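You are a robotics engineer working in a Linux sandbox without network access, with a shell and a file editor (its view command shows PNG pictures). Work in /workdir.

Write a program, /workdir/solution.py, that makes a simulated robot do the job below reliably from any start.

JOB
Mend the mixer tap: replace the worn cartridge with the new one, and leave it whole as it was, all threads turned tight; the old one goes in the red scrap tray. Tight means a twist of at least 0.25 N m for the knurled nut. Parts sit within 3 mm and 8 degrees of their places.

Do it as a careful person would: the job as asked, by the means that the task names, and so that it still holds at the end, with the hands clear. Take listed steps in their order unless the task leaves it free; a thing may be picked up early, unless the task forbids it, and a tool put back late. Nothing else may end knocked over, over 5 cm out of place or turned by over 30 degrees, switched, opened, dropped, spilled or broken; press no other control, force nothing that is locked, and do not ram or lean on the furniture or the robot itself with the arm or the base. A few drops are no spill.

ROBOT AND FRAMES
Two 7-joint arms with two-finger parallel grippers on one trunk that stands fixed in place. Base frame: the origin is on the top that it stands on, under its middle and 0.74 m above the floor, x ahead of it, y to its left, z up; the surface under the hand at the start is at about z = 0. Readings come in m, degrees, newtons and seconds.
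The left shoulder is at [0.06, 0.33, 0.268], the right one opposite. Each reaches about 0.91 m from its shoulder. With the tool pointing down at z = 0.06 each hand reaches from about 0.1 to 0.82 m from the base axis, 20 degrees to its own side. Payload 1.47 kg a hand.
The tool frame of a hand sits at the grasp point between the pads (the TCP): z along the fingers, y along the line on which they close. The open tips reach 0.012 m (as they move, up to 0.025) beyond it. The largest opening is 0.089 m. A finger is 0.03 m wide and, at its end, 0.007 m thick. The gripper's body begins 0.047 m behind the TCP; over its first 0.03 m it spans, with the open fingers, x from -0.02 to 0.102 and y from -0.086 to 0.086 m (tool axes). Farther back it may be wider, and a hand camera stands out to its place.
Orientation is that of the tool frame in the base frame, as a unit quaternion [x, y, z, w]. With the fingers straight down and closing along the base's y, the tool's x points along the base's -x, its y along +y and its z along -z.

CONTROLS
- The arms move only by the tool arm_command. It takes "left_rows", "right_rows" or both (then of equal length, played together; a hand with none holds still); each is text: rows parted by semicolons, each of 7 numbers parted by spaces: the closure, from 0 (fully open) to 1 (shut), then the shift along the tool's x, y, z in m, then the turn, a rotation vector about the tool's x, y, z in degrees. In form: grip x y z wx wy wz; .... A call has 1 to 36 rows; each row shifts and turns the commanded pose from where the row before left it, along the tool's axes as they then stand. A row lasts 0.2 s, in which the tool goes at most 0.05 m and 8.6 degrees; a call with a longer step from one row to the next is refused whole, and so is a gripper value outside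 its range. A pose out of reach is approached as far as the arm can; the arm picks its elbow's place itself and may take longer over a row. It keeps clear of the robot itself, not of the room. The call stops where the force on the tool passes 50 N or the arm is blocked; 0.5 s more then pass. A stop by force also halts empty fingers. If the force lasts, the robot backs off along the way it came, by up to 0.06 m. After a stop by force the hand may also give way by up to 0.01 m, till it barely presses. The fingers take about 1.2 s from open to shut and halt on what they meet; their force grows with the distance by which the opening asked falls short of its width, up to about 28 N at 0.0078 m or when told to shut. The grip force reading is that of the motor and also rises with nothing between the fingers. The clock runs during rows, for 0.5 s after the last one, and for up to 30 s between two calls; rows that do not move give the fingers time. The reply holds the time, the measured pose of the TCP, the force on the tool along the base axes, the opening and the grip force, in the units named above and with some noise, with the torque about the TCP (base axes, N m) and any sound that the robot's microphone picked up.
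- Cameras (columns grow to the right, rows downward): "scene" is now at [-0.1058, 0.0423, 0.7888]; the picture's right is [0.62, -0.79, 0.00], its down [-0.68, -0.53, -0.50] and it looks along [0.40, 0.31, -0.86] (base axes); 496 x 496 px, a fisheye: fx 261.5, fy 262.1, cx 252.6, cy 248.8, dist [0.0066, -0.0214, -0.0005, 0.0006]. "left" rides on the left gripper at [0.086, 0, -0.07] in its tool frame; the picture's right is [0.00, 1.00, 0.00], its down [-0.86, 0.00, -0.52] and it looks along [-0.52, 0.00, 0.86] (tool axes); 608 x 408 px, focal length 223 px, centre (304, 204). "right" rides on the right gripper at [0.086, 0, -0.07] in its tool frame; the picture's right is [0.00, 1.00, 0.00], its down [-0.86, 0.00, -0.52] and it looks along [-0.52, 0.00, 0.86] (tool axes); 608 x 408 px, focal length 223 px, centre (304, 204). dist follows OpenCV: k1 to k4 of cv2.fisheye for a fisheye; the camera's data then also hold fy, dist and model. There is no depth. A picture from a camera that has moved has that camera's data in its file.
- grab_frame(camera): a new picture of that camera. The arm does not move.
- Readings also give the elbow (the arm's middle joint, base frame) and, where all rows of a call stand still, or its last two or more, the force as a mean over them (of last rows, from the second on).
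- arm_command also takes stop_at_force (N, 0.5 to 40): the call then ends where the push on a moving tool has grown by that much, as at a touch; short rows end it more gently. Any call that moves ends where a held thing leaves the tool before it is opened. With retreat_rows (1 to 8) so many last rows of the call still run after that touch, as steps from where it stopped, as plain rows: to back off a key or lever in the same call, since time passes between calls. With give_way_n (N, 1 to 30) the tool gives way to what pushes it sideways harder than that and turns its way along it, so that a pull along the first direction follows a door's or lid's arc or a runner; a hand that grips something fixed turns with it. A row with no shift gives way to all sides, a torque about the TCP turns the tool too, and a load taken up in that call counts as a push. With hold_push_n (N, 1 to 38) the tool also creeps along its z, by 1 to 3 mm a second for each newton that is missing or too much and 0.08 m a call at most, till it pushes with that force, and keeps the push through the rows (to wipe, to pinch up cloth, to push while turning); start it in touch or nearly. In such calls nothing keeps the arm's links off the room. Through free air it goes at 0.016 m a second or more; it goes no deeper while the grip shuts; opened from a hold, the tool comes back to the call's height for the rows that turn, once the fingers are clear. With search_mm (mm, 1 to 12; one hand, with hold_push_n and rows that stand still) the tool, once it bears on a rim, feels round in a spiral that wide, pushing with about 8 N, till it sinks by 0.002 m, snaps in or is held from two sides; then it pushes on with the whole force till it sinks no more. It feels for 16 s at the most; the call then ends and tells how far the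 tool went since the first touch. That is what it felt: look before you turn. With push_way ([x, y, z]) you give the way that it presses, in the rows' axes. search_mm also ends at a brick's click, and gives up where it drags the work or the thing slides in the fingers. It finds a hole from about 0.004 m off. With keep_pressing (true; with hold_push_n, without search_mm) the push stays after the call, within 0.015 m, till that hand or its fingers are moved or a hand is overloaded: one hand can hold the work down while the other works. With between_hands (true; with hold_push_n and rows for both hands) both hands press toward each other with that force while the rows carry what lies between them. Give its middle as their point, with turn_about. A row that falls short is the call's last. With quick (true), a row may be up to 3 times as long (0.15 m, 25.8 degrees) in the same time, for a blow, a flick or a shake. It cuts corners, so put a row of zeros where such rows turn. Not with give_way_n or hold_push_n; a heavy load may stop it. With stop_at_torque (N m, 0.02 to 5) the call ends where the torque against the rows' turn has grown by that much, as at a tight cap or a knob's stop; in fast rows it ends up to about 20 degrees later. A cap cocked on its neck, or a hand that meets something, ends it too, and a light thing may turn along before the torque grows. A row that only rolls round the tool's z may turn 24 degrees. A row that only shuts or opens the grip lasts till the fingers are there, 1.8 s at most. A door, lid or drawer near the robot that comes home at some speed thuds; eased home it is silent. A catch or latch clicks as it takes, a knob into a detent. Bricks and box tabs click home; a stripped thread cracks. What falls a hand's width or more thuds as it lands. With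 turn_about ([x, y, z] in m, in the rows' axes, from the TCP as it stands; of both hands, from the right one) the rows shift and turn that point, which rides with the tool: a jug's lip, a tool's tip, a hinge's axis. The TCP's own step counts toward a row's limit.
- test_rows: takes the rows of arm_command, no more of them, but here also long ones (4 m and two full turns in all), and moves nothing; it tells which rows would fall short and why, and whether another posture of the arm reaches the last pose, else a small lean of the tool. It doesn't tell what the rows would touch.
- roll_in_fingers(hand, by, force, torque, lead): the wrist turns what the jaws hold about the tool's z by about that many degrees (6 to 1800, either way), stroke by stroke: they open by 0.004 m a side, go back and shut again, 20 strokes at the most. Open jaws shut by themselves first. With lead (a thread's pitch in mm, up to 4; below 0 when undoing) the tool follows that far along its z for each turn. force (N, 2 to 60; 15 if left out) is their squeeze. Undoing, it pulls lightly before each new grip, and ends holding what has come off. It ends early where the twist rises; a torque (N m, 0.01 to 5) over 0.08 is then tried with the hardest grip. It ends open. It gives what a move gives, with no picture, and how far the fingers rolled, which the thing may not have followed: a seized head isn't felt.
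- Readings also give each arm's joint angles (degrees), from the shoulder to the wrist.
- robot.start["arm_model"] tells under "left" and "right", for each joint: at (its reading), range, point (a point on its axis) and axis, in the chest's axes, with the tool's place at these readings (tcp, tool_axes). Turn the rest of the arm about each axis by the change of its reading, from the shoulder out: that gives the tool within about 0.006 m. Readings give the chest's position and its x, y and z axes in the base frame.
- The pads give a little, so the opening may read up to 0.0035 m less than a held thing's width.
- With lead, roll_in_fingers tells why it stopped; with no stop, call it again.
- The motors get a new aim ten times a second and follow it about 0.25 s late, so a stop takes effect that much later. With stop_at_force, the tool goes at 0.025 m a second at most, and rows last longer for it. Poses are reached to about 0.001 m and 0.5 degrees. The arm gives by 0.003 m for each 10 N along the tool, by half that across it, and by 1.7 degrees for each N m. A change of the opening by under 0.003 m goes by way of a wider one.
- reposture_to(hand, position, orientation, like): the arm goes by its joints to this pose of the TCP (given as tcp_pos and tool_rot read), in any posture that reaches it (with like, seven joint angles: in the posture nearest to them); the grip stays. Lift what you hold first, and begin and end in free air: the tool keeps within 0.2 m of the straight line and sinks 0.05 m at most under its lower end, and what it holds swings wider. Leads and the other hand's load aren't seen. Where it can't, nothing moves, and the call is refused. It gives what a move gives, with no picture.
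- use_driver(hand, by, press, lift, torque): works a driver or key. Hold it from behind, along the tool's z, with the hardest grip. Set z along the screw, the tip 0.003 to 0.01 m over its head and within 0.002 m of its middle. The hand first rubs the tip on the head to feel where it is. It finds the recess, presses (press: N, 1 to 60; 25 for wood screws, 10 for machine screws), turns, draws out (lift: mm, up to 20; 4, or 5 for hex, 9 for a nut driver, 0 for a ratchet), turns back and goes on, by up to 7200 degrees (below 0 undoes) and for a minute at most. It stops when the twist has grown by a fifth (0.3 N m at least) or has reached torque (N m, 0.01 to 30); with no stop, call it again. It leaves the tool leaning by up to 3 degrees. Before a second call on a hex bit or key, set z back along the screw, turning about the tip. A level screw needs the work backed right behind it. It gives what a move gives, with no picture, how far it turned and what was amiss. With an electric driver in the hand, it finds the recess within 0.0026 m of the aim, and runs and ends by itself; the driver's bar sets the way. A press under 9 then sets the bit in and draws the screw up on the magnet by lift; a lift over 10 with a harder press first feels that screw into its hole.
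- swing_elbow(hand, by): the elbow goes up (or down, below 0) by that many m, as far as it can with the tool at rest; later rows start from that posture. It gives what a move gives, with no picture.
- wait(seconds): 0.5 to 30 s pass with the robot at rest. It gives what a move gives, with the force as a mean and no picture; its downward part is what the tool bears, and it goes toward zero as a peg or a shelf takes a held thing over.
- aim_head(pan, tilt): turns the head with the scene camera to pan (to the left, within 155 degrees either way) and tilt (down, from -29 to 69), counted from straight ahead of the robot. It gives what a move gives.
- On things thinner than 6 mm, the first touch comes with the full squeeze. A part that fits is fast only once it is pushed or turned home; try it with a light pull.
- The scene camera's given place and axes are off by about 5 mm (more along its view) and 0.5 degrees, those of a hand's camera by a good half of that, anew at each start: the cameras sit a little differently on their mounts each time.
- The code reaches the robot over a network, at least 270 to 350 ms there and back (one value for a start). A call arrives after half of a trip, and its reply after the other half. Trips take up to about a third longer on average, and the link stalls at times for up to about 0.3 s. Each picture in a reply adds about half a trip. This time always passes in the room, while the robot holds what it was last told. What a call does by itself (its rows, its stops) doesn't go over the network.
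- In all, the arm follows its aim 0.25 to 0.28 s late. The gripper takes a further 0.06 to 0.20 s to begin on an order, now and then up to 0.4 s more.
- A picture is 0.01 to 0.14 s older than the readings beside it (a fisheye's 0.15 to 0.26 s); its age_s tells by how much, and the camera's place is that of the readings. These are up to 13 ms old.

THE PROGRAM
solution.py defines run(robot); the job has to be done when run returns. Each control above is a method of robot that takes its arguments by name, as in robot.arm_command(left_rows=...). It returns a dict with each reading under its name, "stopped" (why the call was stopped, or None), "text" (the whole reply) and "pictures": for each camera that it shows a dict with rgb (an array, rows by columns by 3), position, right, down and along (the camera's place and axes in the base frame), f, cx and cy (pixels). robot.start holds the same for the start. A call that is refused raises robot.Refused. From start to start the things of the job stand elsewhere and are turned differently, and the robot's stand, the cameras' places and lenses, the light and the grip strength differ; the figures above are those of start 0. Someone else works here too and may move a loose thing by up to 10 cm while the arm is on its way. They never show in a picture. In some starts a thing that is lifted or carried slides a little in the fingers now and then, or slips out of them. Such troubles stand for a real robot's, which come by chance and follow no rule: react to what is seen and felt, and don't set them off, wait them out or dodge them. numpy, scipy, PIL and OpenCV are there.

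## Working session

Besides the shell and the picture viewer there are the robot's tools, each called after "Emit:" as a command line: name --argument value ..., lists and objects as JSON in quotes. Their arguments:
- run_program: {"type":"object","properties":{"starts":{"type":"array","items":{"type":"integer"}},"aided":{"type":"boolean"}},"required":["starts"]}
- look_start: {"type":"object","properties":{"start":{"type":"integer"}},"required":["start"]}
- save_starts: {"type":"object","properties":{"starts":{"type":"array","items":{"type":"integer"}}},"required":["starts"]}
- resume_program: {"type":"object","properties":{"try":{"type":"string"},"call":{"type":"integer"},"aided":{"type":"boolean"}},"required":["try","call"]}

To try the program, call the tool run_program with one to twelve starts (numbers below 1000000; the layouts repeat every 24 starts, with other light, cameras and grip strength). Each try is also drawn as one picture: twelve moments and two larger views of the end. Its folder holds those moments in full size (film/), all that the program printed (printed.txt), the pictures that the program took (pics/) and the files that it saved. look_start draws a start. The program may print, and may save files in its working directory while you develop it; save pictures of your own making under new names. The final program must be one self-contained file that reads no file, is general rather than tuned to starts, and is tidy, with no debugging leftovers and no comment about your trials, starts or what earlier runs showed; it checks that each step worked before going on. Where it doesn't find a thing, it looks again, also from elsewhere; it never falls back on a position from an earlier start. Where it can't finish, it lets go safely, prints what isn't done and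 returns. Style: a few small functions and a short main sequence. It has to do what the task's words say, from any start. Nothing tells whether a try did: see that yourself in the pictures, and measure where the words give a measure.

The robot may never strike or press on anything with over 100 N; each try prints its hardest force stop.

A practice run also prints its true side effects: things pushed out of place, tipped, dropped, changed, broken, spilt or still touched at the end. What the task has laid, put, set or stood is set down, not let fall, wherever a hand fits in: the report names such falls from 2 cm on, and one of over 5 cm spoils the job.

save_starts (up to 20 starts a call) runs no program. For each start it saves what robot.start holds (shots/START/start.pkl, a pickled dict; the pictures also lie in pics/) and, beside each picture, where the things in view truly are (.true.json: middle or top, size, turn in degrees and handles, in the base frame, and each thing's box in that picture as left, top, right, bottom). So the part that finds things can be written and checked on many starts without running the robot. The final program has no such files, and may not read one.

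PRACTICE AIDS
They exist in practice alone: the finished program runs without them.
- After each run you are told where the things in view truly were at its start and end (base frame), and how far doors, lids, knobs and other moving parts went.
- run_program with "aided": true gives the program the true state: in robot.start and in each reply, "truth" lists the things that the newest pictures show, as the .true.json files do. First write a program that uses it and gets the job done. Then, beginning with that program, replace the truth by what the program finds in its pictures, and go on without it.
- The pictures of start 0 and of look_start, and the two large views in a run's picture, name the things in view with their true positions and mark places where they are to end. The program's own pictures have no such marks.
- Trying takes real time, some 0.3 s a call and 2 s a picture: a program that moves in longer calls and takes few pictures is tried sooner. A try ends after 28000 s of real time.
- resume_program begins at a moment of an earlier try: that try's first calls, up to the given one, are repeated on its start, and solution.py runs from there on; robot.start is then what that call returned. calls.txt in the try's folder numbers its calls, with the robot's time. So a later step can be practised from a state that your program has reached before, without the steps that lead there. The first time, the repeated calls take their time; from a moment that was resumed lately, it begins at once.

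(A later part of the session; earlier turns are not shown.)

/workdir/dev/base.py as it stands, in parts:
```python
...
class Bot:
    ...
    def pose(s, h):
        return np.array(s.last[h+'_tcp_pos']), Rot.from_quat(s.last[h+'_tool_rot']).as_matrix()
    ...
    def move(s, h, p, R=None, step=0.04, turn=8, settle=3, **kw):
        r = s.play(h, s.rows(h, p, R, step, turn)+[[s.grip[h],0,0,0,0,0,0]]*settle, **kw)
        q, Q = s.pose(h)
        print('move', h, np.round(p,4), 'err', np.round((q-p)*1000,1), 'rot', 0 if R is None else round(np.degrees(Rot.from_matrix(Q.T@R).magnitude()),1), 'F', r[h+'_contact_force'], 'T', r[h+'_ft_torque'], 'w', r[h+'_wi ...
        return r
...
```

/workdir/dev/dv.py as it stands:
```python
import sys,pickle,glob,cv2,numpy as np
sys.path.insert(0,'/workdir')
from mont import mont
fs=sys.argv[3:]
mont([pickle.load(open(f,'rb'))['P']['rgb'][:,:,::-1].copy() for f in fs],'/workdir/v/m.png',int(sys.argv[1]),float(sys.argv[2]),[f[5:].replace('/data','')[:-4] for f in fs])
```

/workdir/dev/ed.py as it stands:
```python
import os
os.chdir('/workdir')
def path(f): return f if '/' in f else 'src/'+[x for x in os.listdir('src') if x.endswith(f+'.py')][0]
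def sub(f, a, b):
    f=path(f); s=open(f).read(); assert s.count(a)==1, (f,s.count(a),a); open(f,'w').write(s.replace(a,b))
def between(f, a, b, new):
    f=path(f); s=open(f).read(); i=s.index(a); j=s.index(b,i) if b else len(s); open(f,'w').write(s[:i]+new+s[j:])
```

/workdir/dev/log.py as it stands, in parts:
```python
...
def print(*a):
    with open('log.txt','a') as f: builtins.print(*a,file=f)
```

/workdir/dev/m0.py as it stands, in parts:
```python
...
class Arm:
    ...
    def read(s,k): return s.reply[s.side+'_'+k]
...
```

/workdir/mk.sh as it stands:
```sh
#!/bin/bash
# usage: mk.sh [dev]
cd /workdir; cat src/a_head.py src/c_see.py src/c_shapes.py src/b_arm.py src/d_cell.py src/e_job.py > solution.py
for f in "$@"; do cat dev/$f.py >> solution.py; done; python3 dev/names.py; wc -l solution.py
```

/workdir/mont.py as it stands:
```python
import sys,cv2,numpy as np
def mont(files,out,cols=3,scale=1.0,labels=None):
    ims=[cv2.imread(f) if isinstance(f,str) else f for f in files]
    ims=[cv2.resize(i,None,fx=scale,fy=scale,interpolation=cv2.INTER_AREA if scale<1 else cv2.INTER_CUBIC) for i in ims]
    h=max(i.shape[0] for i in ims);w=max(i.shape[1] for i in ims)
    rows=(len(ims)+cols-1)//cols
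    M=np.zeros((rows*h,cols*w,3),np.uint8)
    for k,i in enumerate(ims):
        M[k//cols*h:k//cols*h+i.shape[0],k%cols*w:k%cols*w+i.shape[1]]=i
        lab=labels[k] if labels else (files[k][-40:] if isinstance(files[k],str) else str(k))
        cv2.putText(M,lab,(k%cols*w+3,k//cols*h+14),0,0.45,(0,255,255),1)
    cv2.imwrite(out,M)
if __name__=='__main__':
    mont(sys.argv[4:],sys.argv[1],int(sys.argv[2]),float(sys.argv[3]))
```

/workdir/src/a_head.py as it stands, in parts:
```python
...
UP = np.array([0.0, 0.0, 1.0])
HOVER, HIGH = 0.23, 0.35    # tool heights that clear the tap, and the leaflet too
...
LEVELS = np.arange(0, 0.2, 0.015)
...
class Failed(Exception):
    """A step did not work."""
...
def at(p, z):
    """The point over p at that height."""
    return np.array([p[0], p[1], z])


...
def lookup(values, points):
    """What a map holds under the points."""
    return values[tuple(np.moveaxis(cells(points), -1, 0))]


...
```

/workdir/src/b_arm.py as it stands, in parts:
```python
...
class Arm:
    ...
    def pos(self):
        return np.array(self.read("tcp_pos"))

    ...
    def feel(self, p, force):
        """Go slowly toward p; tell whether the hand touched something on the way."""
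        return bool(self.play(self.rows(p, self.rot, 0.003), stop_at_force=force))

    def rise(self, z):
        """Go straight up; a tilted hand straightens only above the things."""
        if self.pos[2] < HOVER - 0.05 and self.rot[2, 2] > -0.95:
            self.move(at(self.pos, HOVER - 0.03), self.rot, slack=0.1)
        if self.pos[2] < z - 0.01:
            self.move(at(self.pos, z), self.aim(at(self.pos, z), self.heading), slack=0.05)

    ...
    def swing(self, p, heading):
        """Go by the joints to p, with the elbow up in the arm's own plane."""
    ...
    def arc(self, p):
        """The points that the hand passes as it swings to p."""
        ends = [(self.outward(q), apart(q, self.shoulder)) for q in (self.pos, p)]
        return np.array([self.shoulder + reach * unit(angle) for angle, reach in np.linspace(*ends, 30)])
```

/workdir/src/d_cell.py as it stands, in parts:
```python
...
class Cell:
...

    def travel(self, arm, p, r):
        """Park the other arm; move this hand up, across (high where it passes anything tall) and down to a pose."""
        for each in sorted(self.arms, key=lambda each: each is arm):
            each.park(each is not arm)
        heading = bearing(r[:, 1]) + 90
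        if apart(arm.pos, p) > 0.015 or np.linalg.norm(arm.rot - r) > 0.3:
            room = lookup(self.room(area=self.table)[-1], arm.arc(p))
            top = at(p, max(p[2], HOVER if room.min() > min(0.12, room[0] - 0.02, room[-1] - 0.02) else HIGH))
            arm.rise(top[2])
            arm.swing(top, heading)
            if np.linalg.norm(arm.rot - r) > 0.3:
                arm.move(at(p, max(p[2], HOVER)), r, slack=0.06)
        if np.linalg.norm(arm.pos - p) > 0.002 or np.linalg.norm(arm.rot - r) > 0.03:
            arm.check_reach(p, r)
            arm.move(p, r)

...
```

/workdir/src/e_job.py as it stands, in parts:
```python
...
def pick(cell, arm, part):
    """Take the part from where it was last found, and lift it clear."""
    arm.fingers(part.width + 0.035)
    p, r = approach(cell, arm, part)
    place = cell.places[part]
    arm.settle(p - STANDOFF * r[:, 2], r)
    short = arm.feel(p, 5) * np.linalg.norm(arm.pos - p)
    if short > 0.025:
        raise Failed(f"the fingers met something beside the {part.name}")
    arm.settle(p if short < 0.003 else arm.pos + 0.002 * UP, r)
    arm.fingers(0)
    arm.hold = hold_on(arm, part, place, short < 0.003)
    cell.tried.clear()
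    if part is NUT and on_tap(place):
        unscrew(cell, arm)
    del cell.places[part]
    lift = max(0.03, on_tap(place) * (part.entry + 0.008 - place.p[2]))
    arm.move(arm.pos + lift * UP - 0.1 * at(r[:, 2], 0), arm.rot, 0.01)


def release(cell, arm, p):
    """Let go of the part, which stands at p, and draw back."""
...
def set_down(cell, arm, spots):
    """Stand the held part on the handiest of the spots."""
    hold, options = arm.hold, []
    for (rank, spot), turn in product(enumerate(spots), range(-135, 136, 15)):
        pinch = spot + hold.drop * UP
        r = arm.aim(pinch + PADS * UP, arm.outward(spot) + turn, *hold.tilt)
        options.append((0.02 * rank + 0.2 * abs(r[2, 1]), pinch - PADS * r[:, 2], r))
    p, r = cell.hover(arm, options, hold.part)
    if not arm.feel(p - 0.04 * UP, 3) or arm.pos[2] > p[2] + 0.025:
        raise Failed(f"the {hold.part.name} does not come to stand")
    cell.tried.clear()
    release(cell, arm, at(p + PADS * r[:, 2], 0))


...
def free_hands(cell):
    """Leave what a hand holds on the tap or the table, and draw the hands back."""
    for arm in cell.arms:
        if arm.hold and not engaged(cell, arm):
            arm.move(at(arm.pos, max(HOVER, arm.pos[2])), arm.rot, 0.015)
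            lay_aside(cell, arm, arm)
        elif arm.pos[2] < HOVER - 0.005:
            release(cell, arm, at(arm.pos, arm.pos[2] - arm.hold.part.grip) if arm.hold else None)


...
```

```bash
cd /workdir; cp -r src dev/old/v33; python3 - <<'EOF'
exec(open('/workdir/dev/ed.py').read())
sub('cell','''    def travel(self, arm, p, r):
        """Park the other arm; move this hand up, across (high where it passes anything tall) and down to a pose."""
''','''    def heights(self, arm, p):
        """How high a swing to p begins and ends: high past anything tall, and with a part no higher than needed."""
        room = np.array([lookup(level, arm.arc(p)) for level in self.room(area=self.table)])
        tall = room[-1]
        if tall.min() <= min(0.12, tall[0] - 0.02, tall[-1] - 0.02):
            return HIGH, HIGH
        if not (arm.hold and arm.hold.ready):
            return HOVER, HOVER
        needed = np.max(LEVELS[:, None] * (room < 0.1), 0, initial=0.05) + 0.04 + arm.hold.part.grip
        needed[tall < 0.15] = HOVER
        clear = (ends for ends in product(np.linspace(0.11, HOVER, 13), repeat=2)
                 if (np.linspace(*ends, len(needed)) >= needed).all())
        return min(clear, key=sum, default=(HOVER, HOVER))

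    def travel(self, arm, p, r):
        """Park the other arm; move this hand up, across and down to a pose."""
''')
sub('cell','''            room = lookup(self.room(area=self.table)[-1], arm.arc(p))
            top = at(p, max(p[2], HOVER if room.min() > min(0.12, room[0] - 0.02, room[-1] - 0.02) else HIGH))
            arm.rise(top[2])
            arm.swing(top, heading)
''','''            begin, end = self.heights(arm, p)
            arm.rise(begin)
            arm.swing(at(p, max(p[2], end)), heading)
''')
sub('arm','''self.move(at(self.pos, HOVER - 0.03), self.rot, slack=0.1)''','''self.move(at(self.pos, HOVER - 0.03), self.rot, slack=np.inf)''')
sub('job','''arm.rot, 0.015)
            lay_aside''','''arm.rot, 0.015, slack=np.inf)
            lay_aside''')
sub('job','''    arm.move(arm.pos + lift * UP - 0.1 * at(r[:, 2], 0), arm.rot, 0.01)
''','''    arm.move(arm.pos + lift * UP - 0.1 * at(r[:, 2], 0), arm.rot, 0.01, slack=0.05)
    if arm.hold.ready and arm.read("width") < part.width - 0.005:
        arm.feel(p, 3)
        release(cell, arm, place.p)
        raise Failed(f"the {part.name} slid in the fingers and was put back")
''')
sub('job','''arm.pos[2] > p[2] + 0.025:''','''arm.pos[2] > p[2] + 0.02 + 0.005 * len(cell.tried):''')
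EOF
./mk.sh hook; cat dev/t23.py | head -40; python3 - <<'EOF'
import numpy as np
# height of the TCP along a straight joint interpolation, against the straight ramp
U,F=0.2977,0.3512
def ik(reach,z):
    r,h=reach-0.076,z+0.247-0.268; d=np.hypot(r,h)
    return np.array([np.arctan2(r,h)-np.arccos((U*U+d*d-F*F)/(2*U*d)), np.pi-np.arccos((U*U+F*F-d*d)/(2*U*F))])
def fk(q): return U*np.sin(q[0])+F*np.sin(q.sum())+0.076, U*np.cos(q[0])+F*np.cos(q.sum())-0.247+0.268
for a,b in (((0.3,0.12),(0.58,0.21)),((0.58,0.12),(0.25,0.21)),((0.23,0.12),(0.4,0.21)),((0.68,0.12),(0.58,0.21)),((0.45,0.12),(0.17,0.21)),((0.3,0.12),(0.17,0.21)),((0.22,0.15),(0.58,0.21))):
    P=np.array([fk(q) for q in np.linspace(ik(*a),ik(*b),9)])
    print(a,b,np.round(P[:,1]-(a[1]+(P[:,0]-a[0])/(b[0]-a[0])*(b[1]-a[1])),3))
EOF
```

```text
unused: ['b_unused']
1238 solution.py
import sys,re,glob,numpy as np
num=lambda s:np.array(re.search(r'\[([^\]]*)\]',s).group(1).replace(',',' ').split(),float)
YAW={**{k:180 for k in range(24)},4:90,6:90,16:90,5:-45,8:-45,10:90,11:-90,12:-90,21:-90,23:-90,14:90,17:90,20:-90}
for d in sorted(sum((glob.glob(f'runs/{r}_start*') for r in sys.argv[1:]),[])):
    L=open(d+'/log.txt').read().split('\n'); lay=int(d.split('start')[1])%24
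    tap=num([l for l in L if ' TAP ' in l][0].split(' at ')[1]); a=np.radians(YAW[lay]); R=np.array([[np.cos(a),-np.sin(a)],[np.sin(a),np.cos(a)]])
    out=[]; held=None; high=False
    for l in L:
        if 'PICK' in l: held=l.split()[2][:4]; high=False
        if held and ' lean ' in l:
            w=float(re.search(r' w (\S+)',l).group(1)); p=num(l)
            if 'reposture' in l and p[2]>0.3 and 0.015<w<0.056: high=True
            if ' feel ' in l and 'touch' in l.replace('the force on the tool changed','touch') and w<0.056 and p[2]<0.1:
                q=(p-tap)[:2]@R; out.append('%s%s(%.2f,%.2f)'%(held,'^' if high else '',*q)); held=None
        if 'PRESS' in l and held and high: out.append(held+'^fit'); held=None
    print(lay,*out)
(0.3, 0.12) (0.58, 0.21) [-0.     0.008  0.014  0.017  0.018  0.016  0.013  0.007  0.   ]
(0.58, 0.12) (0.25, 0.21) [0.    0.026 0.045 0.056 0.059 0.054 0.042 0.024 0.   ]
(0.23, 0.12) (0.4, 0.21) [0.    0.005 0.009 0.011 0.012 0.011 0.009 0.005 0.   ]
(0.68, 0.12) (0.58, 0.21) [ 0.     0.005  0.009  0.011  0.011  0.011  0.009  0.005 -0.   ]
(0.45, 0.12) (0.17, 0.21) [ 0.     0.024  0.04   0.049  0.05   0.045  0.035  0.019 -0.   ]
(0.3, 0.12) (0.17, 0.21) [-0.     0.008  0.014  0.017  0.018  0.016  0.013  0.007 -0.   ]
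(0.22, 0.15) (0.58, 0.21) [0.    0.025 0.044 0.055 0.058 0.054 0.043 0.025 0.   ]
```

Emit:
run_program --starts '[120,133,87,62,14,132,141,104,102,17,7,58]' --aided true

```text
start 120: the program ran to its end; ended at 736 s after 345 calls; force stops 0; side effects: none; picture: runs/037_start120/film.png
truly, at the start (base frame, m): new cartridge middle [0.764, 0.199, 0.035], turned -131.0 degrees; tap handle middle [0.548, 0.065, 0.15], turned 180.0 degrees; trim dome middle [0.58, 0.065, 0.117], turned 180.0 degrees; scrap top [0.02, 0.195, 0.004], turned 176.0 degrees; leaflet middle [0.548, -0.216, 0.133], turned 162.0 degrees
truly, at the end (base frame, m): tap handle middle [0.548, 0.065, 0.15], turned 179.0 degrees; trim dome middle [0.58, 0.065, 0.117], turned -170.0 degrees; worn cartridge middle [0.023, 0.205, 0.039], turned -155.0 degrees; scrap top [0.02, 0.195, 0.004], turned 176.0 degrees
['tap err [ 0.7 -1.3] 0.2', '735:The tap is mended.'] cpu 39 t 735

start 133: the program ran to its end; ended at 886 s after 414 calls; force stops 0; side effects: none; picture: runs/037_start133/film.png
truly, at the start (base frame, m): new cartridge middle [0.703, 0.096, 0.035], turned -36.0 degrees; tap handle middle [0.548, 0.065, 0.15], turned 180.0 degrees; trim dome middle [0.58, 0.065, 0.117], turned 180.0 degrees; scrap top [0.02, 0.195, 0.004], turned 176.0 degrees; leaflet middle [0.551, -0.21, 0.133], turned -161.0 degrees
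truly, at the end (base frame, m): tap handle middle [0.548, 0.065, 0.15], turned 179.0 degrees; trim dome middle [0.58, 0.065, 0.117], turned -168.0 degrees; worn cartridge middle [0.022, 0.202, 0.039], turned -150.0 degrees; scrap top [0.02, 0.195, 0.004], turned 176.0 degrees
['tap err [ 0.7 -0.7] 0.0', '101:remove handle: the handle slipped from the fingers', '778:fit handle: the handle does not go on', '886:The tap is mended.'] cpu 41 t 886

start 87: the program ran to its end; ended at 789 s after 368 calls; force stops 0; side effects: none; picture: runs/037_start87/film.png
truly, at the start (base frame, m): new cartridge middle [0.565, -0.078, 0.035], turned 175.0 degrees; tap handle middle [0.548, 0.065, 0.15], turned 180.0 degrees; trim dome middle [0.58, 0.065, 0.117], turned 180.0 degrees; scrap top [0.02, 0.195, 0.004], turned 176.0 degrees; leaflet middle [0.569, -0.319, 0.133], turned -175.0 degrees
truly, at the end (base frame, m): tap handle middle [0.548, 0.064, 0.15], turned -179.0 degrees; trim dome middle [0.58, 0.065, 0.117], turned -173.0 degrees; worn cartridge middle [0.024, 0.204, 0.039], turned -164.0 degrees; scrap top [0.02, 0.195, 0.004], turned 176.0 degrees
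['tap err [ 0.7 -0.5] -0.2', '648:fit trim dome: the trim dome is not where it was', '788:The tap is mended.'] cpu 44 t 788

start 62: the program ran to its end; ended at 836 s after 383 calls; force stops 0; side effects: none; picture: runs/037_start62/film.png
truly, at the start (base frame, m): new cartridge middle [0.184, -0.313, 0.035], turned -112.0 degrees; tap handle middle [0.115, -0.098, 0.15], turned 90.0 degrees; trim dome middle [0.115, -0.13, 0.117], turned 90.0 degrees; scrap top [0.245, 0.43, 0.004], turned 86.0 degrees
truly, at the end (base frame, m): new cartridge middle [0.115, -0.131, 0.114], turned 91.0 degrees; tap handle middle [0.115, -0.099, 0.151], turned 90.0 degrees; trim dome middle [0.115, -0.13, 0.117], turned 99.0 degrees; worn cartridge middle [0.248, 0.427, 0.039], turned 82.0 degrees; scrap top [0.245, 0.43, 0.004], turned 86.0 degrees
['tap err [-0.1 -1.1] 0.0', '836:The tap is mended.'] cpu 44 t 836

start 14: the program ran to its end; ended at 983 s after 469 calls; force stops 0; side effects: none; picture: runs/037_start14/film.png
truly, at the start (base frame, m): new cartridge middle [0.184, -0.313, 0.035], turned -112.0 degrees; tap handle middle [0.115, -0.098, 0.15], turned 90.0 degrees; trim dome middle [0.115, -0.13, 0.117], turned 90.0 degrees
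truly, at the end (base frame, m): tap handle middle [0.116, -0.098, 0.15], turned 89.0 degrees; knurled nut middle [0.115, -0.13, 0.113], turned 78.0 degrees; trim dome middle [0.115, -0.13, 0.117], turned 102.0 degrees; worn cartridge middle [0.246, 0.432, 0.039], turned 42.0 degrees; scrap top [0.245, 0.43, 0.004], turned 86.0 degrees
['tap err [-0.5 -0.2] -0.3', '95:remove handle: the handle slipped from the fingers', '481:fit new cartridge: the new cartridge slipped from the fingers', '540:fit new cartridge: the new cartridge slipped from the fingers', '663:fit knurled nut: the knurled nut slipped from the fingers', '983:The tap is mended.'] cpu 52 t 983

start 132: the program ran to its end; ended at 907 s after 428 calls; force stops 0; side effects: none; picture: runs/037_start132/film.png
truly, at the start (base frame, m): new cartridge middle [0.072, -0.09, 0.035], turned 177.0 degrees; tap handle middle [0.235, -0.152, 0.15], turned -90.0 degrees; trim dome middle [0.235, -0.12, 0.117], turned -90.0 degrees; leaflet middle [0.544, -0.181, 0.133], turned -70.0 degrees
truly, at the end (base frame, m): tap handle middle [0.235, -0.153, 0.15], turned -89.0 degrees; trim dome middle [0.235, -0.12, 0.117], turned -139.0 degrees; worn cartridge middle [0.105, -0.68, 0.039], turned -143.0 degrees; scrap top [0.105, -0.68, 0.004], turned -94.0 degrees
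['tap err [0.7 0.6] 0.0', '350:fit new cartridge: the new cartridge slipped from the fingers', '906:The tap is mended.'] cpu 42 t 906

start 141: the program ran to its end; ended at 755 s after 365 calls; force stops 0; side effects: none; picture: runs/037_start141/film.png
truly, at the start (base frame, m): new cartridge middle [0.154, -0.03, 0.035], turned -133.0 degrees; tap handle middle [0.235, -0.152, 0.15], turned -90.0 degrees; trim dome middle [0.235, -0.12, 0.117], turned -90.0 degrees; leaflet middle [0.589, -0.235, 0.133], turned -106.0 degrees
truly, at the end (base frame, m): tap handle middle [0.236, -0.152, 0.15], turned -89.0 degrees; trim dome middle [0.235, -0.12, 0.117], turned -120.0 degrees; worn cartridge middle [0.105, -0.679, 0.039], turned -132.0 degrees; scrap top [0.105, -0.68, 0.004], turned -94.0 degrees
['tap err [0.5 0. ] 0.2', '345:fit new cartridge: the new cartridge slipped from the fingers', '666:fit handle: the handle is not where it was', '754:The tap is mended.'] cpu 41 t 754

start 104: the program ran to its end; ended at 772 s after 357 calls; force stops 0; side effects: none; picture: runs/037_start104/film.png
truly, at the start (base frame, m): new cartridge middle [0.17, 0.006, 0.035], turned -15.0 degrees; tap handle middle [0.274, -0.224, 0.15], turned -45.0 degrees; trim dome middle [0.251, -0.202, 0.117], turned -45.0 degrees; scrap top [0.555, -0.69, 0.004], turned -49.0 degrees; leaflet middle [0.425, 0.023, 0.133], turned -40.0 degrees; red scrap tray middle [0.555, -0.69, 0.015], turned -49.0 degrees
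truly, at the end (base frame, m): new cartridge middle [0.251, -0.201, 0.115], turned -45.0 degrees; tap handle middle [0.435, -0.465, 0.017], turned -19.0 degrees; knurled nut middle [0.26, -0.272, 0.022], turned -38.0 degrees; trim dome middle [0.509, -0.341, 0.014], turned -35.0 degrees; worn cartridge middle [0.556, -0.691, 0.039], turned 39.0 degrees; leaflet middle [0.425, 0.023, 0.133], turned -40.0 degrees
['tap err [0.9 0.6] 0.1', '256:remove knurled nut: the knurled nut slipped from the fingers', '433:fit knurled nut: the right hand did not get through: stopped in row 3 (right hand): the force on the tool chan', '502:fit knurled nut: the knurled nut is not where it was', '533:fit knurled nut: the fingers met something beside the knurled nut', '569:fit knurled nut: the right hand did not get through: stopped in row 2 (right hand): the force on the tool chan', '611:fit knurled nut: the right hand did not get through: stopped in row 3 (right hand): the force on the tool chan', '693:fit knurled nut: the right hand cannot get down there', '736:fit knurled nut: the fingers met something beside the knurled nut', '771:fit knurled nut: the right hand did not get through: stopped in row 3 (right hand): the force on the tool chan', 'ABORT'] cpu 50 t 771

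start 102: the program ran to its end; ended at 775 s after 357 calls; force stops 0; side effects: none; picture: runs/037_start102/film.png
truly, at the start (base frame, m): new cartridge middle [0.335, -0.205, 0.035], turned -132.0 degrees; tap handle middle [0.165, -0.148, 0.15], turned 90.0 degrees; trim dome middle [0.165, -0.18, 0.117], turned 90.0 degrees; scrap top [0.295, 0.38, 0.004], turned 86.0 degrees; red scrap tray middle [0.295, 0.38, 0.015], turned 86.0 degrees
truly, at the end (base frame, m): tap handle middle [0.166, -0.148, 0.15], turned 88.0 degrees; trim dome middle [0.165, -0.18, 0.117], turned 77.0 degrees; worn cartridge middle [0.293, 0.379, 0.039], turned 56.0 degrees; scrap top [0.295, 0.38, 0.004], turned 86.0 degrees
['tap err [0.  0.1] -0.2', '255:remove knurled nut: the knurled nut slipped from the fingers', '774:The tap is mended.'] cpu 38 t 774

start 17: the program ran to its end; ended at 691 s after 329 calls; force stops 0; side effects: none; picture: runs/037_start17/film.png
truly, at the start (base frame, m): new cartridge middle [0.317, 0.132, 0.035], turned 178.0 degrees; tap handle middle [0.165, 0.152, 0.15], turned 90.0 degrees; trim dome middle [0.165, 0.12, 0.117], turned 90.0 degrees; scrap top [0.295, 0.68, 0.004], turned 86.0 degrees; red scrap tray middle [0.295, 0.68, 0.015], turned 86.0 degrees
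truly, at the end (base frame, m): tap handle middle [0.165, 0.152, 0.15], turned 91.0 degrees; trim dome middle [0.165, 0.12, 0.117], turned 86.0 degrees
['tap err [0.2 0.7] -0.1', '690:The tap is mended.'] cpu 31 t 690

start 7: the program ran to its end; ended at 1014 s after 484 calls; force stops 0; side effects: none; picture: runs/037_start7/film.png
truly, at the start (base frame, m): new cartridge middle [0.703, 0.023, 0.035], turned -96.0 degrees; tap handle middle [0.548, 0.065, 0.15], turned 180.0 degrees; trim dome middle [0.58, 0.065, 0.117], turned 180.0 degrees; scrap top [0.02, 0.195, 0.004], turned 176.0 degrees; leaflet middle [0.564, -0.177, 0.133], turned 163.0 degrees
truly, at the end (base frame, m): tap handle middle [0.548, 0.065, 0.15], turned 179.0 degrees; trim dome middle [0.58, 0.065, 0.117], turned -176.0 degrees; worn cartridge middle [0.022, 0.204, 0.039], turned 116.0 degrees; scrap top [0.02, 0.195, 0.004], turned 176.0 degrees
['tap err [ 0.6 -0.5] 0.0', '357:scrap worn cartridge: the worn cartridge slipped from the fingers', '481:fit new cartridge: the new cartridge slipped from the fingers', '535:fit new cartridge: the new cartridge slipped from the fingers', '1014:The tap is mended.'] cpu 57 t 1014

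start 58: the program ran to its end; ended at 1455 s after 679 calls; force stops 0; side effects: none; picture: runs/037_start58/film.png
truly, at the start (base frame, m): new cartridge middle [0.118, -0.082, 0.035], turned 143.0 degrees; tap handle middle [0.115, 0.102, 0.15], turned 90.0 degrees; trim dome middle [0.115, 0.07, 0.117], turned 90.0 degrees; scrap top [0.245, 0.63, 0.004], turned 86.0 degrees
truly, at the end (base frame, m): tap handle middle [0.115, 0.103, 0.15], turned 90.0 degrees; trim dome middle [0.115, 0.07, 0.117], turned 163.0 degrees
['tap err [ 0.6 -0.2] -0.1', '78:remove handle: the handle slipped from the fingers', '329:scrap worn cartridge: the worn cartridge slipped from the fingers', '468:fit new cartridge: the new cartridge slid in the fingers and was put back', '769:fit trim dome: the trim dome slipped from the fingers', '893:fit trim dome: the trim dome slipped from the fingers', '1228:fit handle: the handle slipped from the fingers', '1454:The tap is mended.'] cpu 90 t 1454
```

```bash
cd /workdir; awk '$1>=250 && $1<=285 || $1>=415 && $1<=612' runs/037_start104/log.txt | grep -vE "FIT other|fingers r" | sed -E 's/ T \[[^]]*\]//; s/stopped in row.*/STOP/; s/J \[[^]]*\]//' | cut -c1-140; ls runs/037_start104/data | tail -22 | tr '\n' ' '; python3 dev/dv.py 3 0.85 $(ls runs/037_start104/data/*.pkl | sed -n '30,35p')
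```

```text
 252.1    move r [0.2523, -0.2004, 0.1906] h 153.5 lean 0.2 F [1.0, 0.0, -0.5] w 0.0469  
 252.1 LOOK 19 held
 252.1 HELD knurled nut in tool [ 0.4  0.3 24.6] centre [ 0.4  0.3 15.6] yaw err 47.4 tilt 1 tilt (0, 0)
 256.1    reposture_to r [0.2728, -0.3924, 0.2011] h -21.8 lean 0.2 F [0.5, -1.0, -0.2] w 0.0001  heard: thud stopped (right hand): the held
 256.1 PRINT remove knurled nut: the knurled nut slipped from the fingers
 259.0    move r [0.2731, -0.392, 0.2303] h -21.7 lean 0.2 F [0.6, -0.8, 0.4] w 0.0158  
 262.5    reposture_to r [0.2524, -0.2008, 0.2304] h 38.1 lean 0.3 F [0.3, -1.0, 0.4] w 0.0321  
 265.1    move r [0.2514, -0.2025, 0.1969] h 38.0 lean 0.2 F [0.7, -0.4, -0.4] w 0.0321  
 266.6    move r [0.252, -0.2014, 0.1982] h 38.0 lean 0.3 F [0.0, 0.4, -0.2] w 0.0321  
 271.9    feel r [0.2528, -0.2, 0.1408] h 38.0 lean 0.3 F [-1.9, 1.3, 6.4] w 0.0323  
 273.7    move r [0.2522, -0.1998, 0.2275] h 38.3 lean 0.4 F [0.0, -0.4, -0.1] w 0.0321  
 273.7 PRESS knurled nut proud -4.7
 273.7 LOOK 20 pressed
 273.7 TRUE {'name': 'knurled nut', 'centre': [0.26, -0.272, 0.022], 'size': [0.048, 0.048, 0.016], 'yaw': -38.0, 'tilt': 41, 'foot_top_z': 
 278.2    reposture_to r [0.28, -0.2987, 0.23] h 8.1 lean 0.0 F [0.7, 0.3, 0.3] w 0.089  
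 278.2 LOOK 21 peek
 278.2 SEARCH knurled nut score 0.32 shape 0 at [ 0.2565 -0.2724  0.    ] err [-3.5 -0.4] yaw 38.0 tilt 41
 281.2    reposture_to r [0.2621, -0.2376, 0.2302] h 24.7 lean 0.2 F [0.7, 0.6, -0.1] w 0.089  
 281.2 LOOK 22 peek
 281.2 SEARCH knurled nut score 0.17 shape 1 at [ 0.2607 -0.2744  0.    ] err [ 0.7 -2.4] yaw 110.5 tilt 41
 281.2 STEP remove knurled nut True
 415.6    reposture_to r [0.2737, -0.2749, 0.2293] h 14.4 lean 0.1 F [-0.5, 0.2, -0.3] w 0.0889  
 415.6 LOOK 32 peek
 415.6 SEARCH knurled nut score 0.21 shape 0 at [ 0.2564 -0.2742  0.    ] err [-3.6 -2.2] yaw 38.0 tilt 41
 415.6 PICK knurled nut right
 423.2    reposture_to r [0.2601, -0.2731, 0.2296] h 225.2 lean 0.1 F [0.3, -0.3, 0.3] w 0.083  
 430.8    move r [0.2604, -0.2731, 0.0724] h 224.9 lean 3.8 F [-0.3, 0.0, 0.0] w 0.083  
 430.8 LOOK 33 approach
 430.8 FIT score 0.16 shape 0 at [ 0.2655 -0.2697  0.    ] err [5.5 2.3] yaw 38.0 tilt 41
 430.8 FIT score 0.10 shape 1 at [ 0.2533 -0.2812  0.    ] err [-6.7 -9.2] yaw 81.1 tilt 41
 430.8 FIT score 0.12 shape 2 at [ 0.2669 -0.269   0.    ] err [6.9 3. ] yaw 38.0 tilt 41
 433.7    move r [0.2625, -0.2726, 0.0725] h 225.3 lean 4.2 F [0.5, 0.4, 0.6] w 0.083  STOP
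 433.7 PRINT fit knurled nut: the right hand did not get through: STOP
 437.6    move r [0.2623, -0.2701, 0.2292] h 225.0 lean 0.2 F [-0.2, -0.8, 0.8] w 0.0889  
 441.7    reposture_to r [0.2742, -0.2677, 0.2298] h 16.1 lean 0.0 F [-0.2, -0.4, 0.3] w 0.0889  
 441.7 LOOK 34 peek
 441.7 SEARCH knurled nut score 0.20 shape 2 at [ 0.2546 -0.2738  0.    ] err [-5.4 -1.8] yaw 38.0 tilt 41
 441.7 PICK knurled nut right
 448.7    reposture_to r [0.2548, -0.3057, 0.23] h -89.8 lean 0.3 F [-0.1, 0.3, -1.0] w 0.0829  
 450.8    move r [0.2547, -0.3048, 0.2295] h 270.0 lean 30.0 F [-0.1, 0.2, 0.2] w 0.0829  
 458.6    move r [0.254, -0.3068, 0.0674] h 269.8 lean 30.0 F [-0.4, -0.1, -0.2] w 0.0829  
 458.6 LOOK 35 approach
 458.6 FIT score 0.12 shape 0 at [ 0.2602 -0.2665  0.    ] err [0.2 5.5] yaw 38.0 tilt 41
 458.6 FIT score 0.13 shape 1 at [ 0.2582 -0.2888  0.    ] err [ -1.8 -16.8] yaw 115.5 tilt 41
 458.6 FIT score 0.10 shape 2 at [ 0.2615 -0.2705  0.    ] err [1.5 1.5] yaw 38.0 tilt 41
 462.1    move r [0.254, -0.305, 0.2018] h 269.9 lean 29.9 F [0.1, 0.3, -0.3] w 0.0829  
 464.2    move r [0.2542, -0.3046, 0.2303] h 269.8 lean 0.3 F [0.2, 0.0, -0.6] w 0.0829  
 465.5    reposture_to r [0.2625, -0.2881, 0.2301] h 257.3 lean 0.2 F [0.7, 0.0, -0.3] w 0.0829  
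 472.7    move r [0.2629, -0.2879, 0.086] h 257.4 lean 4.0 F [-0.2, 0.6, 0.5] w 0.0829  
 472.7 LOOK 36 approach
 472.7 FIT score 0.19 shape 0 at [ 0.2601 -0.2717  0.    ] err [0.1 0.3] yaw 38.0 tilt 41
 472.7 FIT score 0.15 shape 1 at [ 0.2603 -0.2832  0.    ] err [  0.3 -11.2] yaw 135.5 tilt 41
 472.7 FIT score 0.12 shape 2 at [ 0.2604 -0.2663  0.    ] err [0.4 5.7] yaw 38.0 tilt 41
 476.5    move r [0.2617, -0.288, 0.2295] h 257.5 lean 0.3 F [0.0, 0.0, -0.3] w 0.0829  
 478.2    reposture_to r [0.2632, -0.2704, 0.2297] h 225.0 lean 0.3 F [-0.3, 0.4, -0.1] w 0.0829  
 484.4    move r [0.2642, -0.2694, 0.1165] h 225.2 lean 2.5 F [-1.9, 0.0, 3.2] w 0.0832  STOP
 486.4    move r [0.2611, -0.2694, 0.2287] h 225.0 lean 0.5 F [0.6, 1.0, -0.1] w 0.0827  
 487.9    reposture_to r [0.2443, -0.2989, 0.2296] h 239.9 lean 0.2 F [-0.3, -0.1, -0.4] w 0.0827  
 489.9    move r [0.2444, -0.2989, 0.2293] h 240.0 lean 30.0 F [0.0, -0.8, 0.5] w 0.0827  
 489.9   test_rows short ['row 1, 2, 3 (row 1: joint 2, 4 at its end (1 is at the shoulder); short by 0.013 m and 0.0 degrees; another postu
 491.9    reposture_to r [0.2513, -0.3021, 0.2299] h 255.0 lean 0.5 F [0.1, -0.2, -0.2] w 0.0827  
 493.9    move r [0.252, -0.3033, 0.2294] h 255.2 lean 30.3 F [0.3, -0.4, -0.4] w 0.0827  
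 502.1    move r [0.2532, -0.301, 0.0684] h 254.7 lean 30.0 F [0.3, 0.2, -0.1] w 0.0827  
 502.1 LOOK 37 approach
 502.1 FIT score 0.10 shape 0 at [ 0.2644 -0.2634  0.    ] err [4.4 8.6] yaw 38.0 tilt 41
 502.1 FIT score 0.16 shape 1 at [ 0.2572 -0.2783  0.    ] err [-2.8 -6.3] yaw 93.6 tilt 41
 502.1 FIT score 0.07 shape 2 at [ 0.2695 -0.2523  0.    ] err [ 9.5 19.7] yaw 38.0 tilt 41
 502.1 PRINT fit knurled nut: the knurled nut is not where it was
 506.3    release r [0.2472, -0.32, 0.1031] h 254.6 lean 30.0 F [0.7, 0.2, 0.2] w 0.0887  
 508.2    move r [0.2472, -0.3213, 0.2007] h 254.6 lean 30.0 F [0.6, -0.1, -0.3] w 0.0887  
 510.2    move r [0.2466, -0.3202, 0.2303] h 254.8 lean 0.2 F [-0.1, -0.3, 0.2] w 0.0887  
 514.1    reposture_to r [0.2737, -0.2796, 0.23] h 13.1 lean 0.4 F [-0.3, -0.5, -0.1] w 0.0887  
 514.1 LOOK 38 peek
 514.1 SEARCH knurled nut score 0.24 shape 0 at [ 0.2562 -0.2735  0.    ] err [-3.8 -1.5] yaw 38.0 tilt 41
 514.1 PICK knurled nut right
 520.4    reposture_to r [0.2603, -0.2727, 0.2296] h 255.0 lean 0.1 F [-0.6, 0.3, 0.0] w 0.0828  
 528.1    move r [0.2604, -0.272, 0.0724] h 254.4 lean 3.7 F [-2.2, -4.3, 3.7] w 0.0844  
 528.1 LOOK 39 approach
 528.1 FIT score 0.18 shape 0 at [ 0.2608 -0.2721  0.    ] err [ 0.8 -0.1] yaw 38.0 tilt 41
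 528.1 FIT score 0.12 shape 1 at [ 0.2587 -0.2834  0.    ] err [ -1.3 -11.4] yaw 116.1 tilt 41
 528.1 FIT score 0.10 shape 2 at [ 0.2627 -0.2673  0.    ] err [2.7 4.7] yaw 38.0 tilt 41
 530.7    move r [0.2613, -0.2726, 0.0715] h 254.9 lean 4.3 F [-7.3, -6.3, 3.8] w 0.0836  
 532.1    move r [0.2615, -0.2723, 0.0717] h 254.6 lean 4.4 F [-11.0, -12.6, 6.2] w 0.0834  
 533.4    feel r [0.261, -0.2727, 0.0719] h 254.3 lean 4.0 F [-2.6, -2.7, 3.2] w 0.084  STOP
 533.4 PRINT fit knurled nut: the fingers met something beside the knurled nut
 537.3    move r [0.2636, -0.2716, 0.2294] h 254.6 lean 0.5 F [0.3, -0.5, 0.2] w 0.0887  
 540.8    reposture_to r [0.2741, -0.2739, 0.2296] h 14.7 lean 0.1 F [0.2, 0.4, -0.3] w 0.0887  
 540.8 LOOK 40 peek
 540.8 SEARCH knurled nut score 0.22 shape 0 at [ 0.2562 -0.274   0.    ] err [-3.8 -2. ] yaw 38.0 tilt 41
 540.8 PICK knurled nut right
 547.3    reposture_to r [0.2605, -0.2731, 0.2293] h -75.2 lean 0.1 F [0.1, -0.6, -0.1] w 0.0828  
 554.7    move r [0.2642, -0.2719, 0.0917] h -75.0 lean 2.5 F [-2.0, 0.2, 2.3] w 0.0839  STOP
 557.0    move r [0.2655, -0.2719, 0.2306] h -75.0 lean 0.1 F [0.5, 0.2, 0.5] w 0.0827  
 559.2    reposture_to r [0.2606, -0.2728, 0.2299] h 224.7 lean 0.2 F [-0.2, -0.3, -0.9] w 0.0827  
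 566.8    move r [0.2598, -0.2723, 0.0715] h 225.1 lean 3.9 F [-0.4, -0.8, -0.1] w 0.0827  
 566.8 LOOK 41 approach
 566.8 FIT score 0.16 shape 0 at [ 0.2654 -0.2702  0.    ] err [5.4 1.8] yaw 38.0 tilt 41
 566.8 FIT score 0.10 shape 1 at [ 0.2531 -0.2815  0.    ] err [-6.9 -9.5] yaw 81.8 tilt 41
 566.8 FIT score 0.12 shape 2 at [ 0.2681 -0.2697  0.    ] err [8.1 2.3] yaw 38.0 tilt 41
 569.3    move r [0.2625, -0.2719, 0.0711] h 225.4 lean 3.8 F [-0.4, 0.7, 0.0] w 0.0827  STOP
 569.3 PRINT fit knurled nut: the right hand did not get through: STOP
 572.9    move r [0.2629, -0.2719, 0.2302] h 225.2 lean 0.4 F [-0.5, -0.2, 0.7] w 0.0888  
 576.9    reposture_to r [0.274, -0.2679, 0.23] h 16.2 lean 0.2 F [0.3, 0.4, -0.5] w 0.0888  
 576.9 LOOK 42 peek
 576.9 SEARCH knurled nut score 0.19 shape 0 at [ 0.2562 -0.2735  0.    ] err [-3.8 -1.5] yaw 38.0 tilt 41
 576.9 PICK knurled nut right
 584.5    reposture_to r [0.2605, -0.272, 0.2297] h 179.9 lean 0.2 F [0.2, -1.0, 1.3] w 0.0827  
 590.5    move r [0.2602, -0.271, 0.1236] h 180.3 lean 2.8 F [-0.1, -0.7, 2.4] w 0.0827  STOP
 592.8    move r [0.2601, -0.2707, 0.23] h 180.2 lean 0.6 F [-0.6, 0.1, -0.4] w 0.0827  
 598.5    reposture_to r [0.2638, -0.3038, 0.2296] h -75.0 lean 0.1 F [0.2, -0.1, 0.1] w 0.0827  
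 600.6    move r [0.2648, -0.3046, 0.2305] h -75.0 lean 29.8 F [0.3, -0.3, 1.3] w 0.0827  
 608.3    move r [0.2643, -0.3036, 0.0685] h -74.9 lean 29.9 F [0.3, -0.2, 0.2] w 0.0827  
 608.3 LOOK 43 approach
 608.3 FIT score 0.14 shape 0 at [ 0.2586 -0.2672  0.    ] err [-1.4  4.8] yaw 38.0 tilt 41
 608.3 FIT score 0.14 shape 1 at [ 0.2636 -0.2878  0.    ] err [  3.6 -15.8] yaw 141.8 tilt 41
 608.3 FIT score 0.10 shape 2 at [ 0.2597 -0.2705  0.    ] err [-0.3  1.5] yaw 38.0 tilt 41
 611.1    move r [0.265, -0.3009, 0.0683] h -75.6 lean 30.2 F [-3.5, -3.8, 0.8] w 0.0827  STOP
 611.1 PRINT fit knurled nut: the right hand did not get through: STOP
029_approach.pkl 030_held.pkl 031_pressed.pkl 032_peek.pkl 033_approach.pkl 034_peek.pkl 035_approach.pkl 036_approach.pkl 037_approach.pkl 038_peek.pkl 039_approach.pkl 040_peek.pkl 041_approach.pkl 042_peek.pkl 043_approach.pkl 044_peek.pkl 045_approach.pkl 046_peek.pkl 047_approach.pkl 048_approach.pkl 049_peek.pkl 050_approach.pkl 
```

View /workdir/v/m.png

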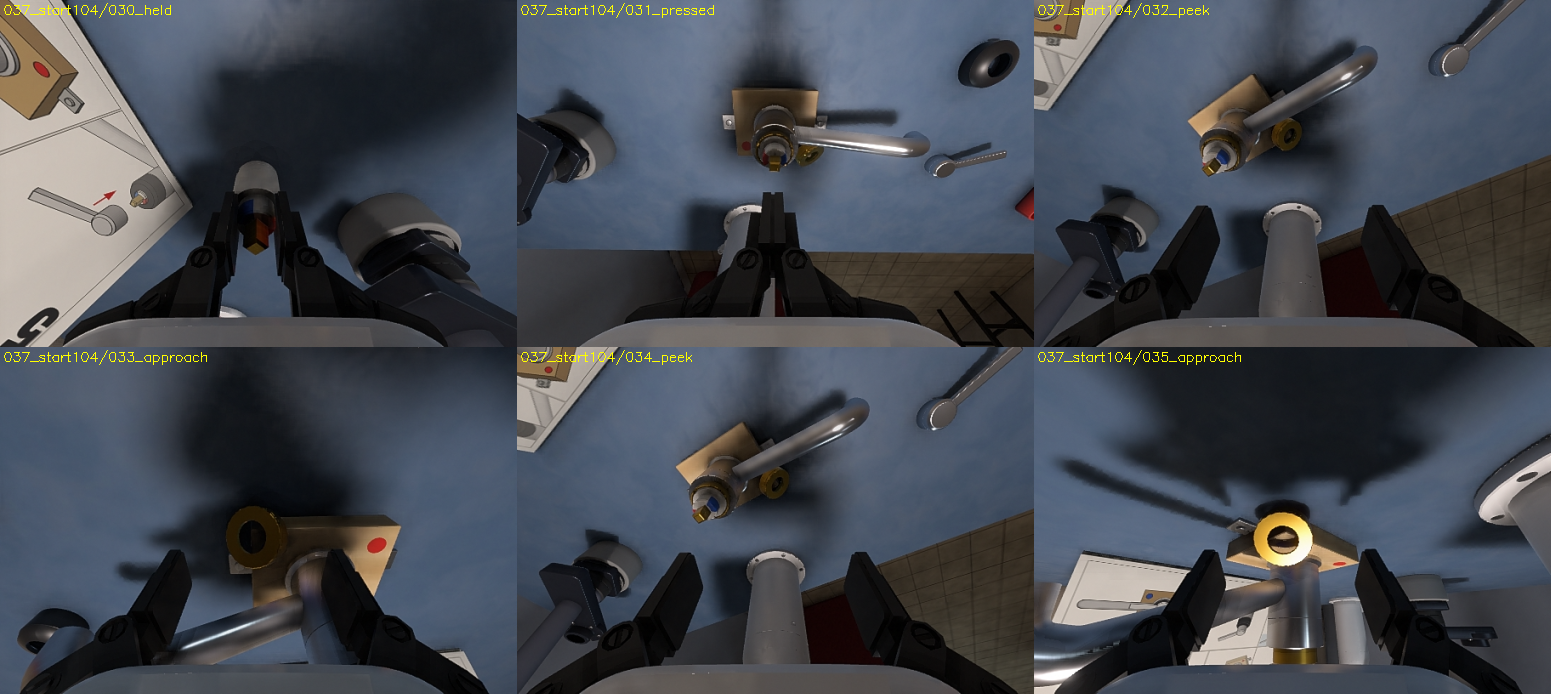

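```bash
cd /workdir; awk '$1>=690 && $1<=780' runs/037_start133/log.txt | grep -vE "FIT other" | sed -E 's/stopped in row.*/STOP/; s/J \[[^]]*\]//' | cut -c1-185 | head -40; grep -n "^4[01][0-9]\.\| 41[0-9]\.[0-9]" runs/037_start104/calls.txt | head -5 | cut -c1-150; head -3 runs/037_start104/calls.txt | cut -c1-150
```

```text
 691.1    move l [0.3024, 0.1531, 0.1686] h 256.0 lean 0.2 F [-0.1, 0.0, -1.0] T [0.0, 0.03, 0.02] w 0.0361  
 694.0    reposture_to l [0.581, 0.0646, 0.2203] h 0.2 lean 0.3 F [-0.4, -0.6, -0.8] T [-0.01, -0.03, 0.01] w 0.0357  
 696.8    move l [0.5823, 0.0635, 0.1902] h 0.1 lean 0.2 F [0.8, -0.3, 2.7] T [0.02, -0.03, -0.01] w 0.0357  
 698.2    move l [0.5815, 0.0641, 0.1903] h 0.1 lean 0.4 F [0.4, -0.8, 8.1] T [0.01, 0.02, 0.0] w 0.0357  
 699.6    move l [0.5809, 0.0641, 0.1901] h 0.1 lean 0.4 F [1.6, 0.2, 13.7] T [0.03, 0.02, 0.0] w 0.0357  
 701.1    feel l [0.583, 0.0636, 0.1883] h 0.3 lean 0.9 F [-0.9, -0.6, -0.5] T [-0.01, -0.01, 0.0] w 0.0357  STOP
 708.7    nudge l [0.5807, 0.0645, 0.1817] h 3.1 lean 0.8 F [0.66, 0.02, 6.47] T [-0.01, -0.12, 0.15] w 0.0357  the left tool went since the first touch: [-0.0033, 0.0011, -0.006] STOP
 710.1    feel l [0.5807, 0.0645, 0.1819] h 3.1 lean 0.8 F [-0.6, 0.0, 1.6] T [0.01, -0.02, 0.08] w 0.0357  STOP
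 716.6    nudge l [0.5775, 0.0651, 0.1745] h 3.8 lean 1.5 F [-2.37, 0.68, 5.79] T [0.04, 0.02, 0.02] w 0.0357  the left tool went since the first touch: [-0.0031, 0.0006, -0.0071] STOP
 718.0    feel l [0.5775, 0.0651, 0.1745] h 3.8 lean 1.5 F [1.1, -1.0, 1.1] T [0.04, 0.03, 0.03] w 0.0357  STOP
 723.4    nudge l [0.577, 0.0654, 0.1745] h 4.0 lean 2.9 F [-1.59, 0.73, 6.31] T [0.04, 0.03, 0.08] w 0.0357  the left tool went since the first touch: [-0.0006, 0.0004, 0.0001] STOP
 724.8    feel l [0.5771, 0.0654, 0.1745] h 3.9 lean 2.9 F [1.2, -0.4, 0.7] T [0.07, 0.01, 0.05] w 0.0357  STOP
 726.1    roll l [0.5773, 0.0653, 0.1745] h 1.8 lean 2.6 F [0.4, -0.1, 0.2] T [0.05, 0.06, 0.15] w 0.0357  STOP
 727.5    feel l [0.5773, 0.0653, 0.1745] h 1.8 lean 2.6 F [1.0, -1.1, 0.7] T [0.09, 0.05, 0.15] w 0.0357  STOP
 729.7    roll l [0.5774, 0.0646, 0.1749] h 11.9 lean 2.4 F [0.5, -0.4, 0.7] T [0.08, 0.02, -0.07] w 0.0357  STOP
 731.0    feel l [0.5774, 0.0646, 0.1749] h 11.8 lean 2.4 F [0.5, 0.2, 0.6] T [0.0, 0.01, -0.08] w 0.0357  STOP
 732.6    roll l [0.5776, 0.0649, 0.1748] h 4.6 lean 2.4 F [-2.2, -1.9, 3.0] T [-0.02, 0.06, 0.02] w 0.0357  
 734.0    feel l [0.5776, 0.065, 0.1749] h 4.4 lean 2.4 F [-2.1, -1.5, 1.4] T [-0.03, -0.01, 0.01] w 0.0357  STOP
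 751.5    nudge l [0.5763, 0.064, 0.1741] h 6.9 lean 4.9 F [-0.85, -0.32, 7.01] T [0.0, -0.07, -0.01] w 0.0357  the left tool went since the first touch: [-0.0014, -0.0012, -0.0003] 
 752.8    feel l [0.5763, 0.0644, 0.1742] h 6.9 lean 5.1 F [1.4, -0.1, 0.0] T [0.03, -0.02, 0.02] w 0.0357  STOP
 754.3    roll l [0.5767, 0.0642, 0.1742] h 2.2 lean 4.7 F [0.5, 0.4, 0.6] T [-0.05, 0.02, 0.15] w 0.0357  STOP
 755.9    feel l [0.5767, 0.0642, 0.1742] h 2.2 lean 4.7 F [-0.5, 0.4, 0.3] T [-0.04, 0.04, 0.17] w 0.0357  STOP
 758.1    roll l [0.5767, 0.0641, 0.1744] h 12.6 lean 4.6 F [0.0, -0.7, 0.6] T [0.01, -0.01, -0.13] w 0.0357  STOP
 759.7    feel l [0.5766, 0.0641, 0.1744] h 12.5 lean 4.8 F [-0.5, -0.8, 1.2] T [-0.03, -0.03, -0.08] w 0.0357  STOP
 761.9    roll l [0.5768, 0.0643, 0.1744] h 2.5 lean 4.5 F [-0.3, -0.5, 0.8] T [-0.02, -0.02, 0.1] w 0.0357  STOP
 763.3    feel l [0.5768, 0.0643, 0.1744] h 2.8 lean 4.5 F [0.3, 0.7, -0.2] T [-0.06, -0.01, 0.12] w 0.0357  STOP
 768.4    nudge l [0.5763, 0.0648, 0.1742] h 2.8 lean 5.6 F [-2.03, 0.83, 6.25] T [-0.03, -0.02, 0.12] w 0.0357  the left tool went since the first touch: [-0.0006, 0.0004, 0.0] STOP
 769.9    feel l [0.5764, 0.0648, 0.1743] h 2.8 lean 5.6 F [1.2, 0.0, 0.2] T [-0.02, 0.04, 0.09] w 0.0357  STOP
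 771.2    roll l [0.5765, 0.0649, 0.1743] h 1.6 lean 5.4 F [0.5, -0.2, 1.1] T [-0.01, 0.03, 0.24] w 0.0357  STOP
 772.6    feel l [0.5765, 0.0649, 0.1742] h 1.6 lean 5.4 F [0.7, -0.2, 0.9] T [0.0, 0.01, 0.22] w 0.0357  STOP
 775.0    roll l [0.5764, 0.0648, 0.1743] h 12.3 lean 5.6 F [1.1, 0.0, 0.4] T [0.06, 0.01, -0.05] w 0.0357  STOP
 776.4    feel l [0.5765, 0.0648, 0.1743] h 12.1 lean 5.5 F [-0.2, -0.4, 1.3] T [0.05, 0.02, -0.08] w 0.0357  STOP
 778.6    roll l [0.5767, 0.0649, 0.1742] h 2.6 lean 5.2 F [0.3, -0.9, 1.1] T [0.02, -0.01, 0.12] w 0.0357  STOP
 778.6 PRINT fit handle: the handle does not go on
197:197 411.0 s arm_command
198:198 411.4 s grab_frame
199:199 414.1 s arm_command
200:200 415.6 s reposture_to
201:201 415.9 s grab_frame
1 1.6 s arm_command
2 5.2 s reposture_to
3 9.1 s reposture_to
```

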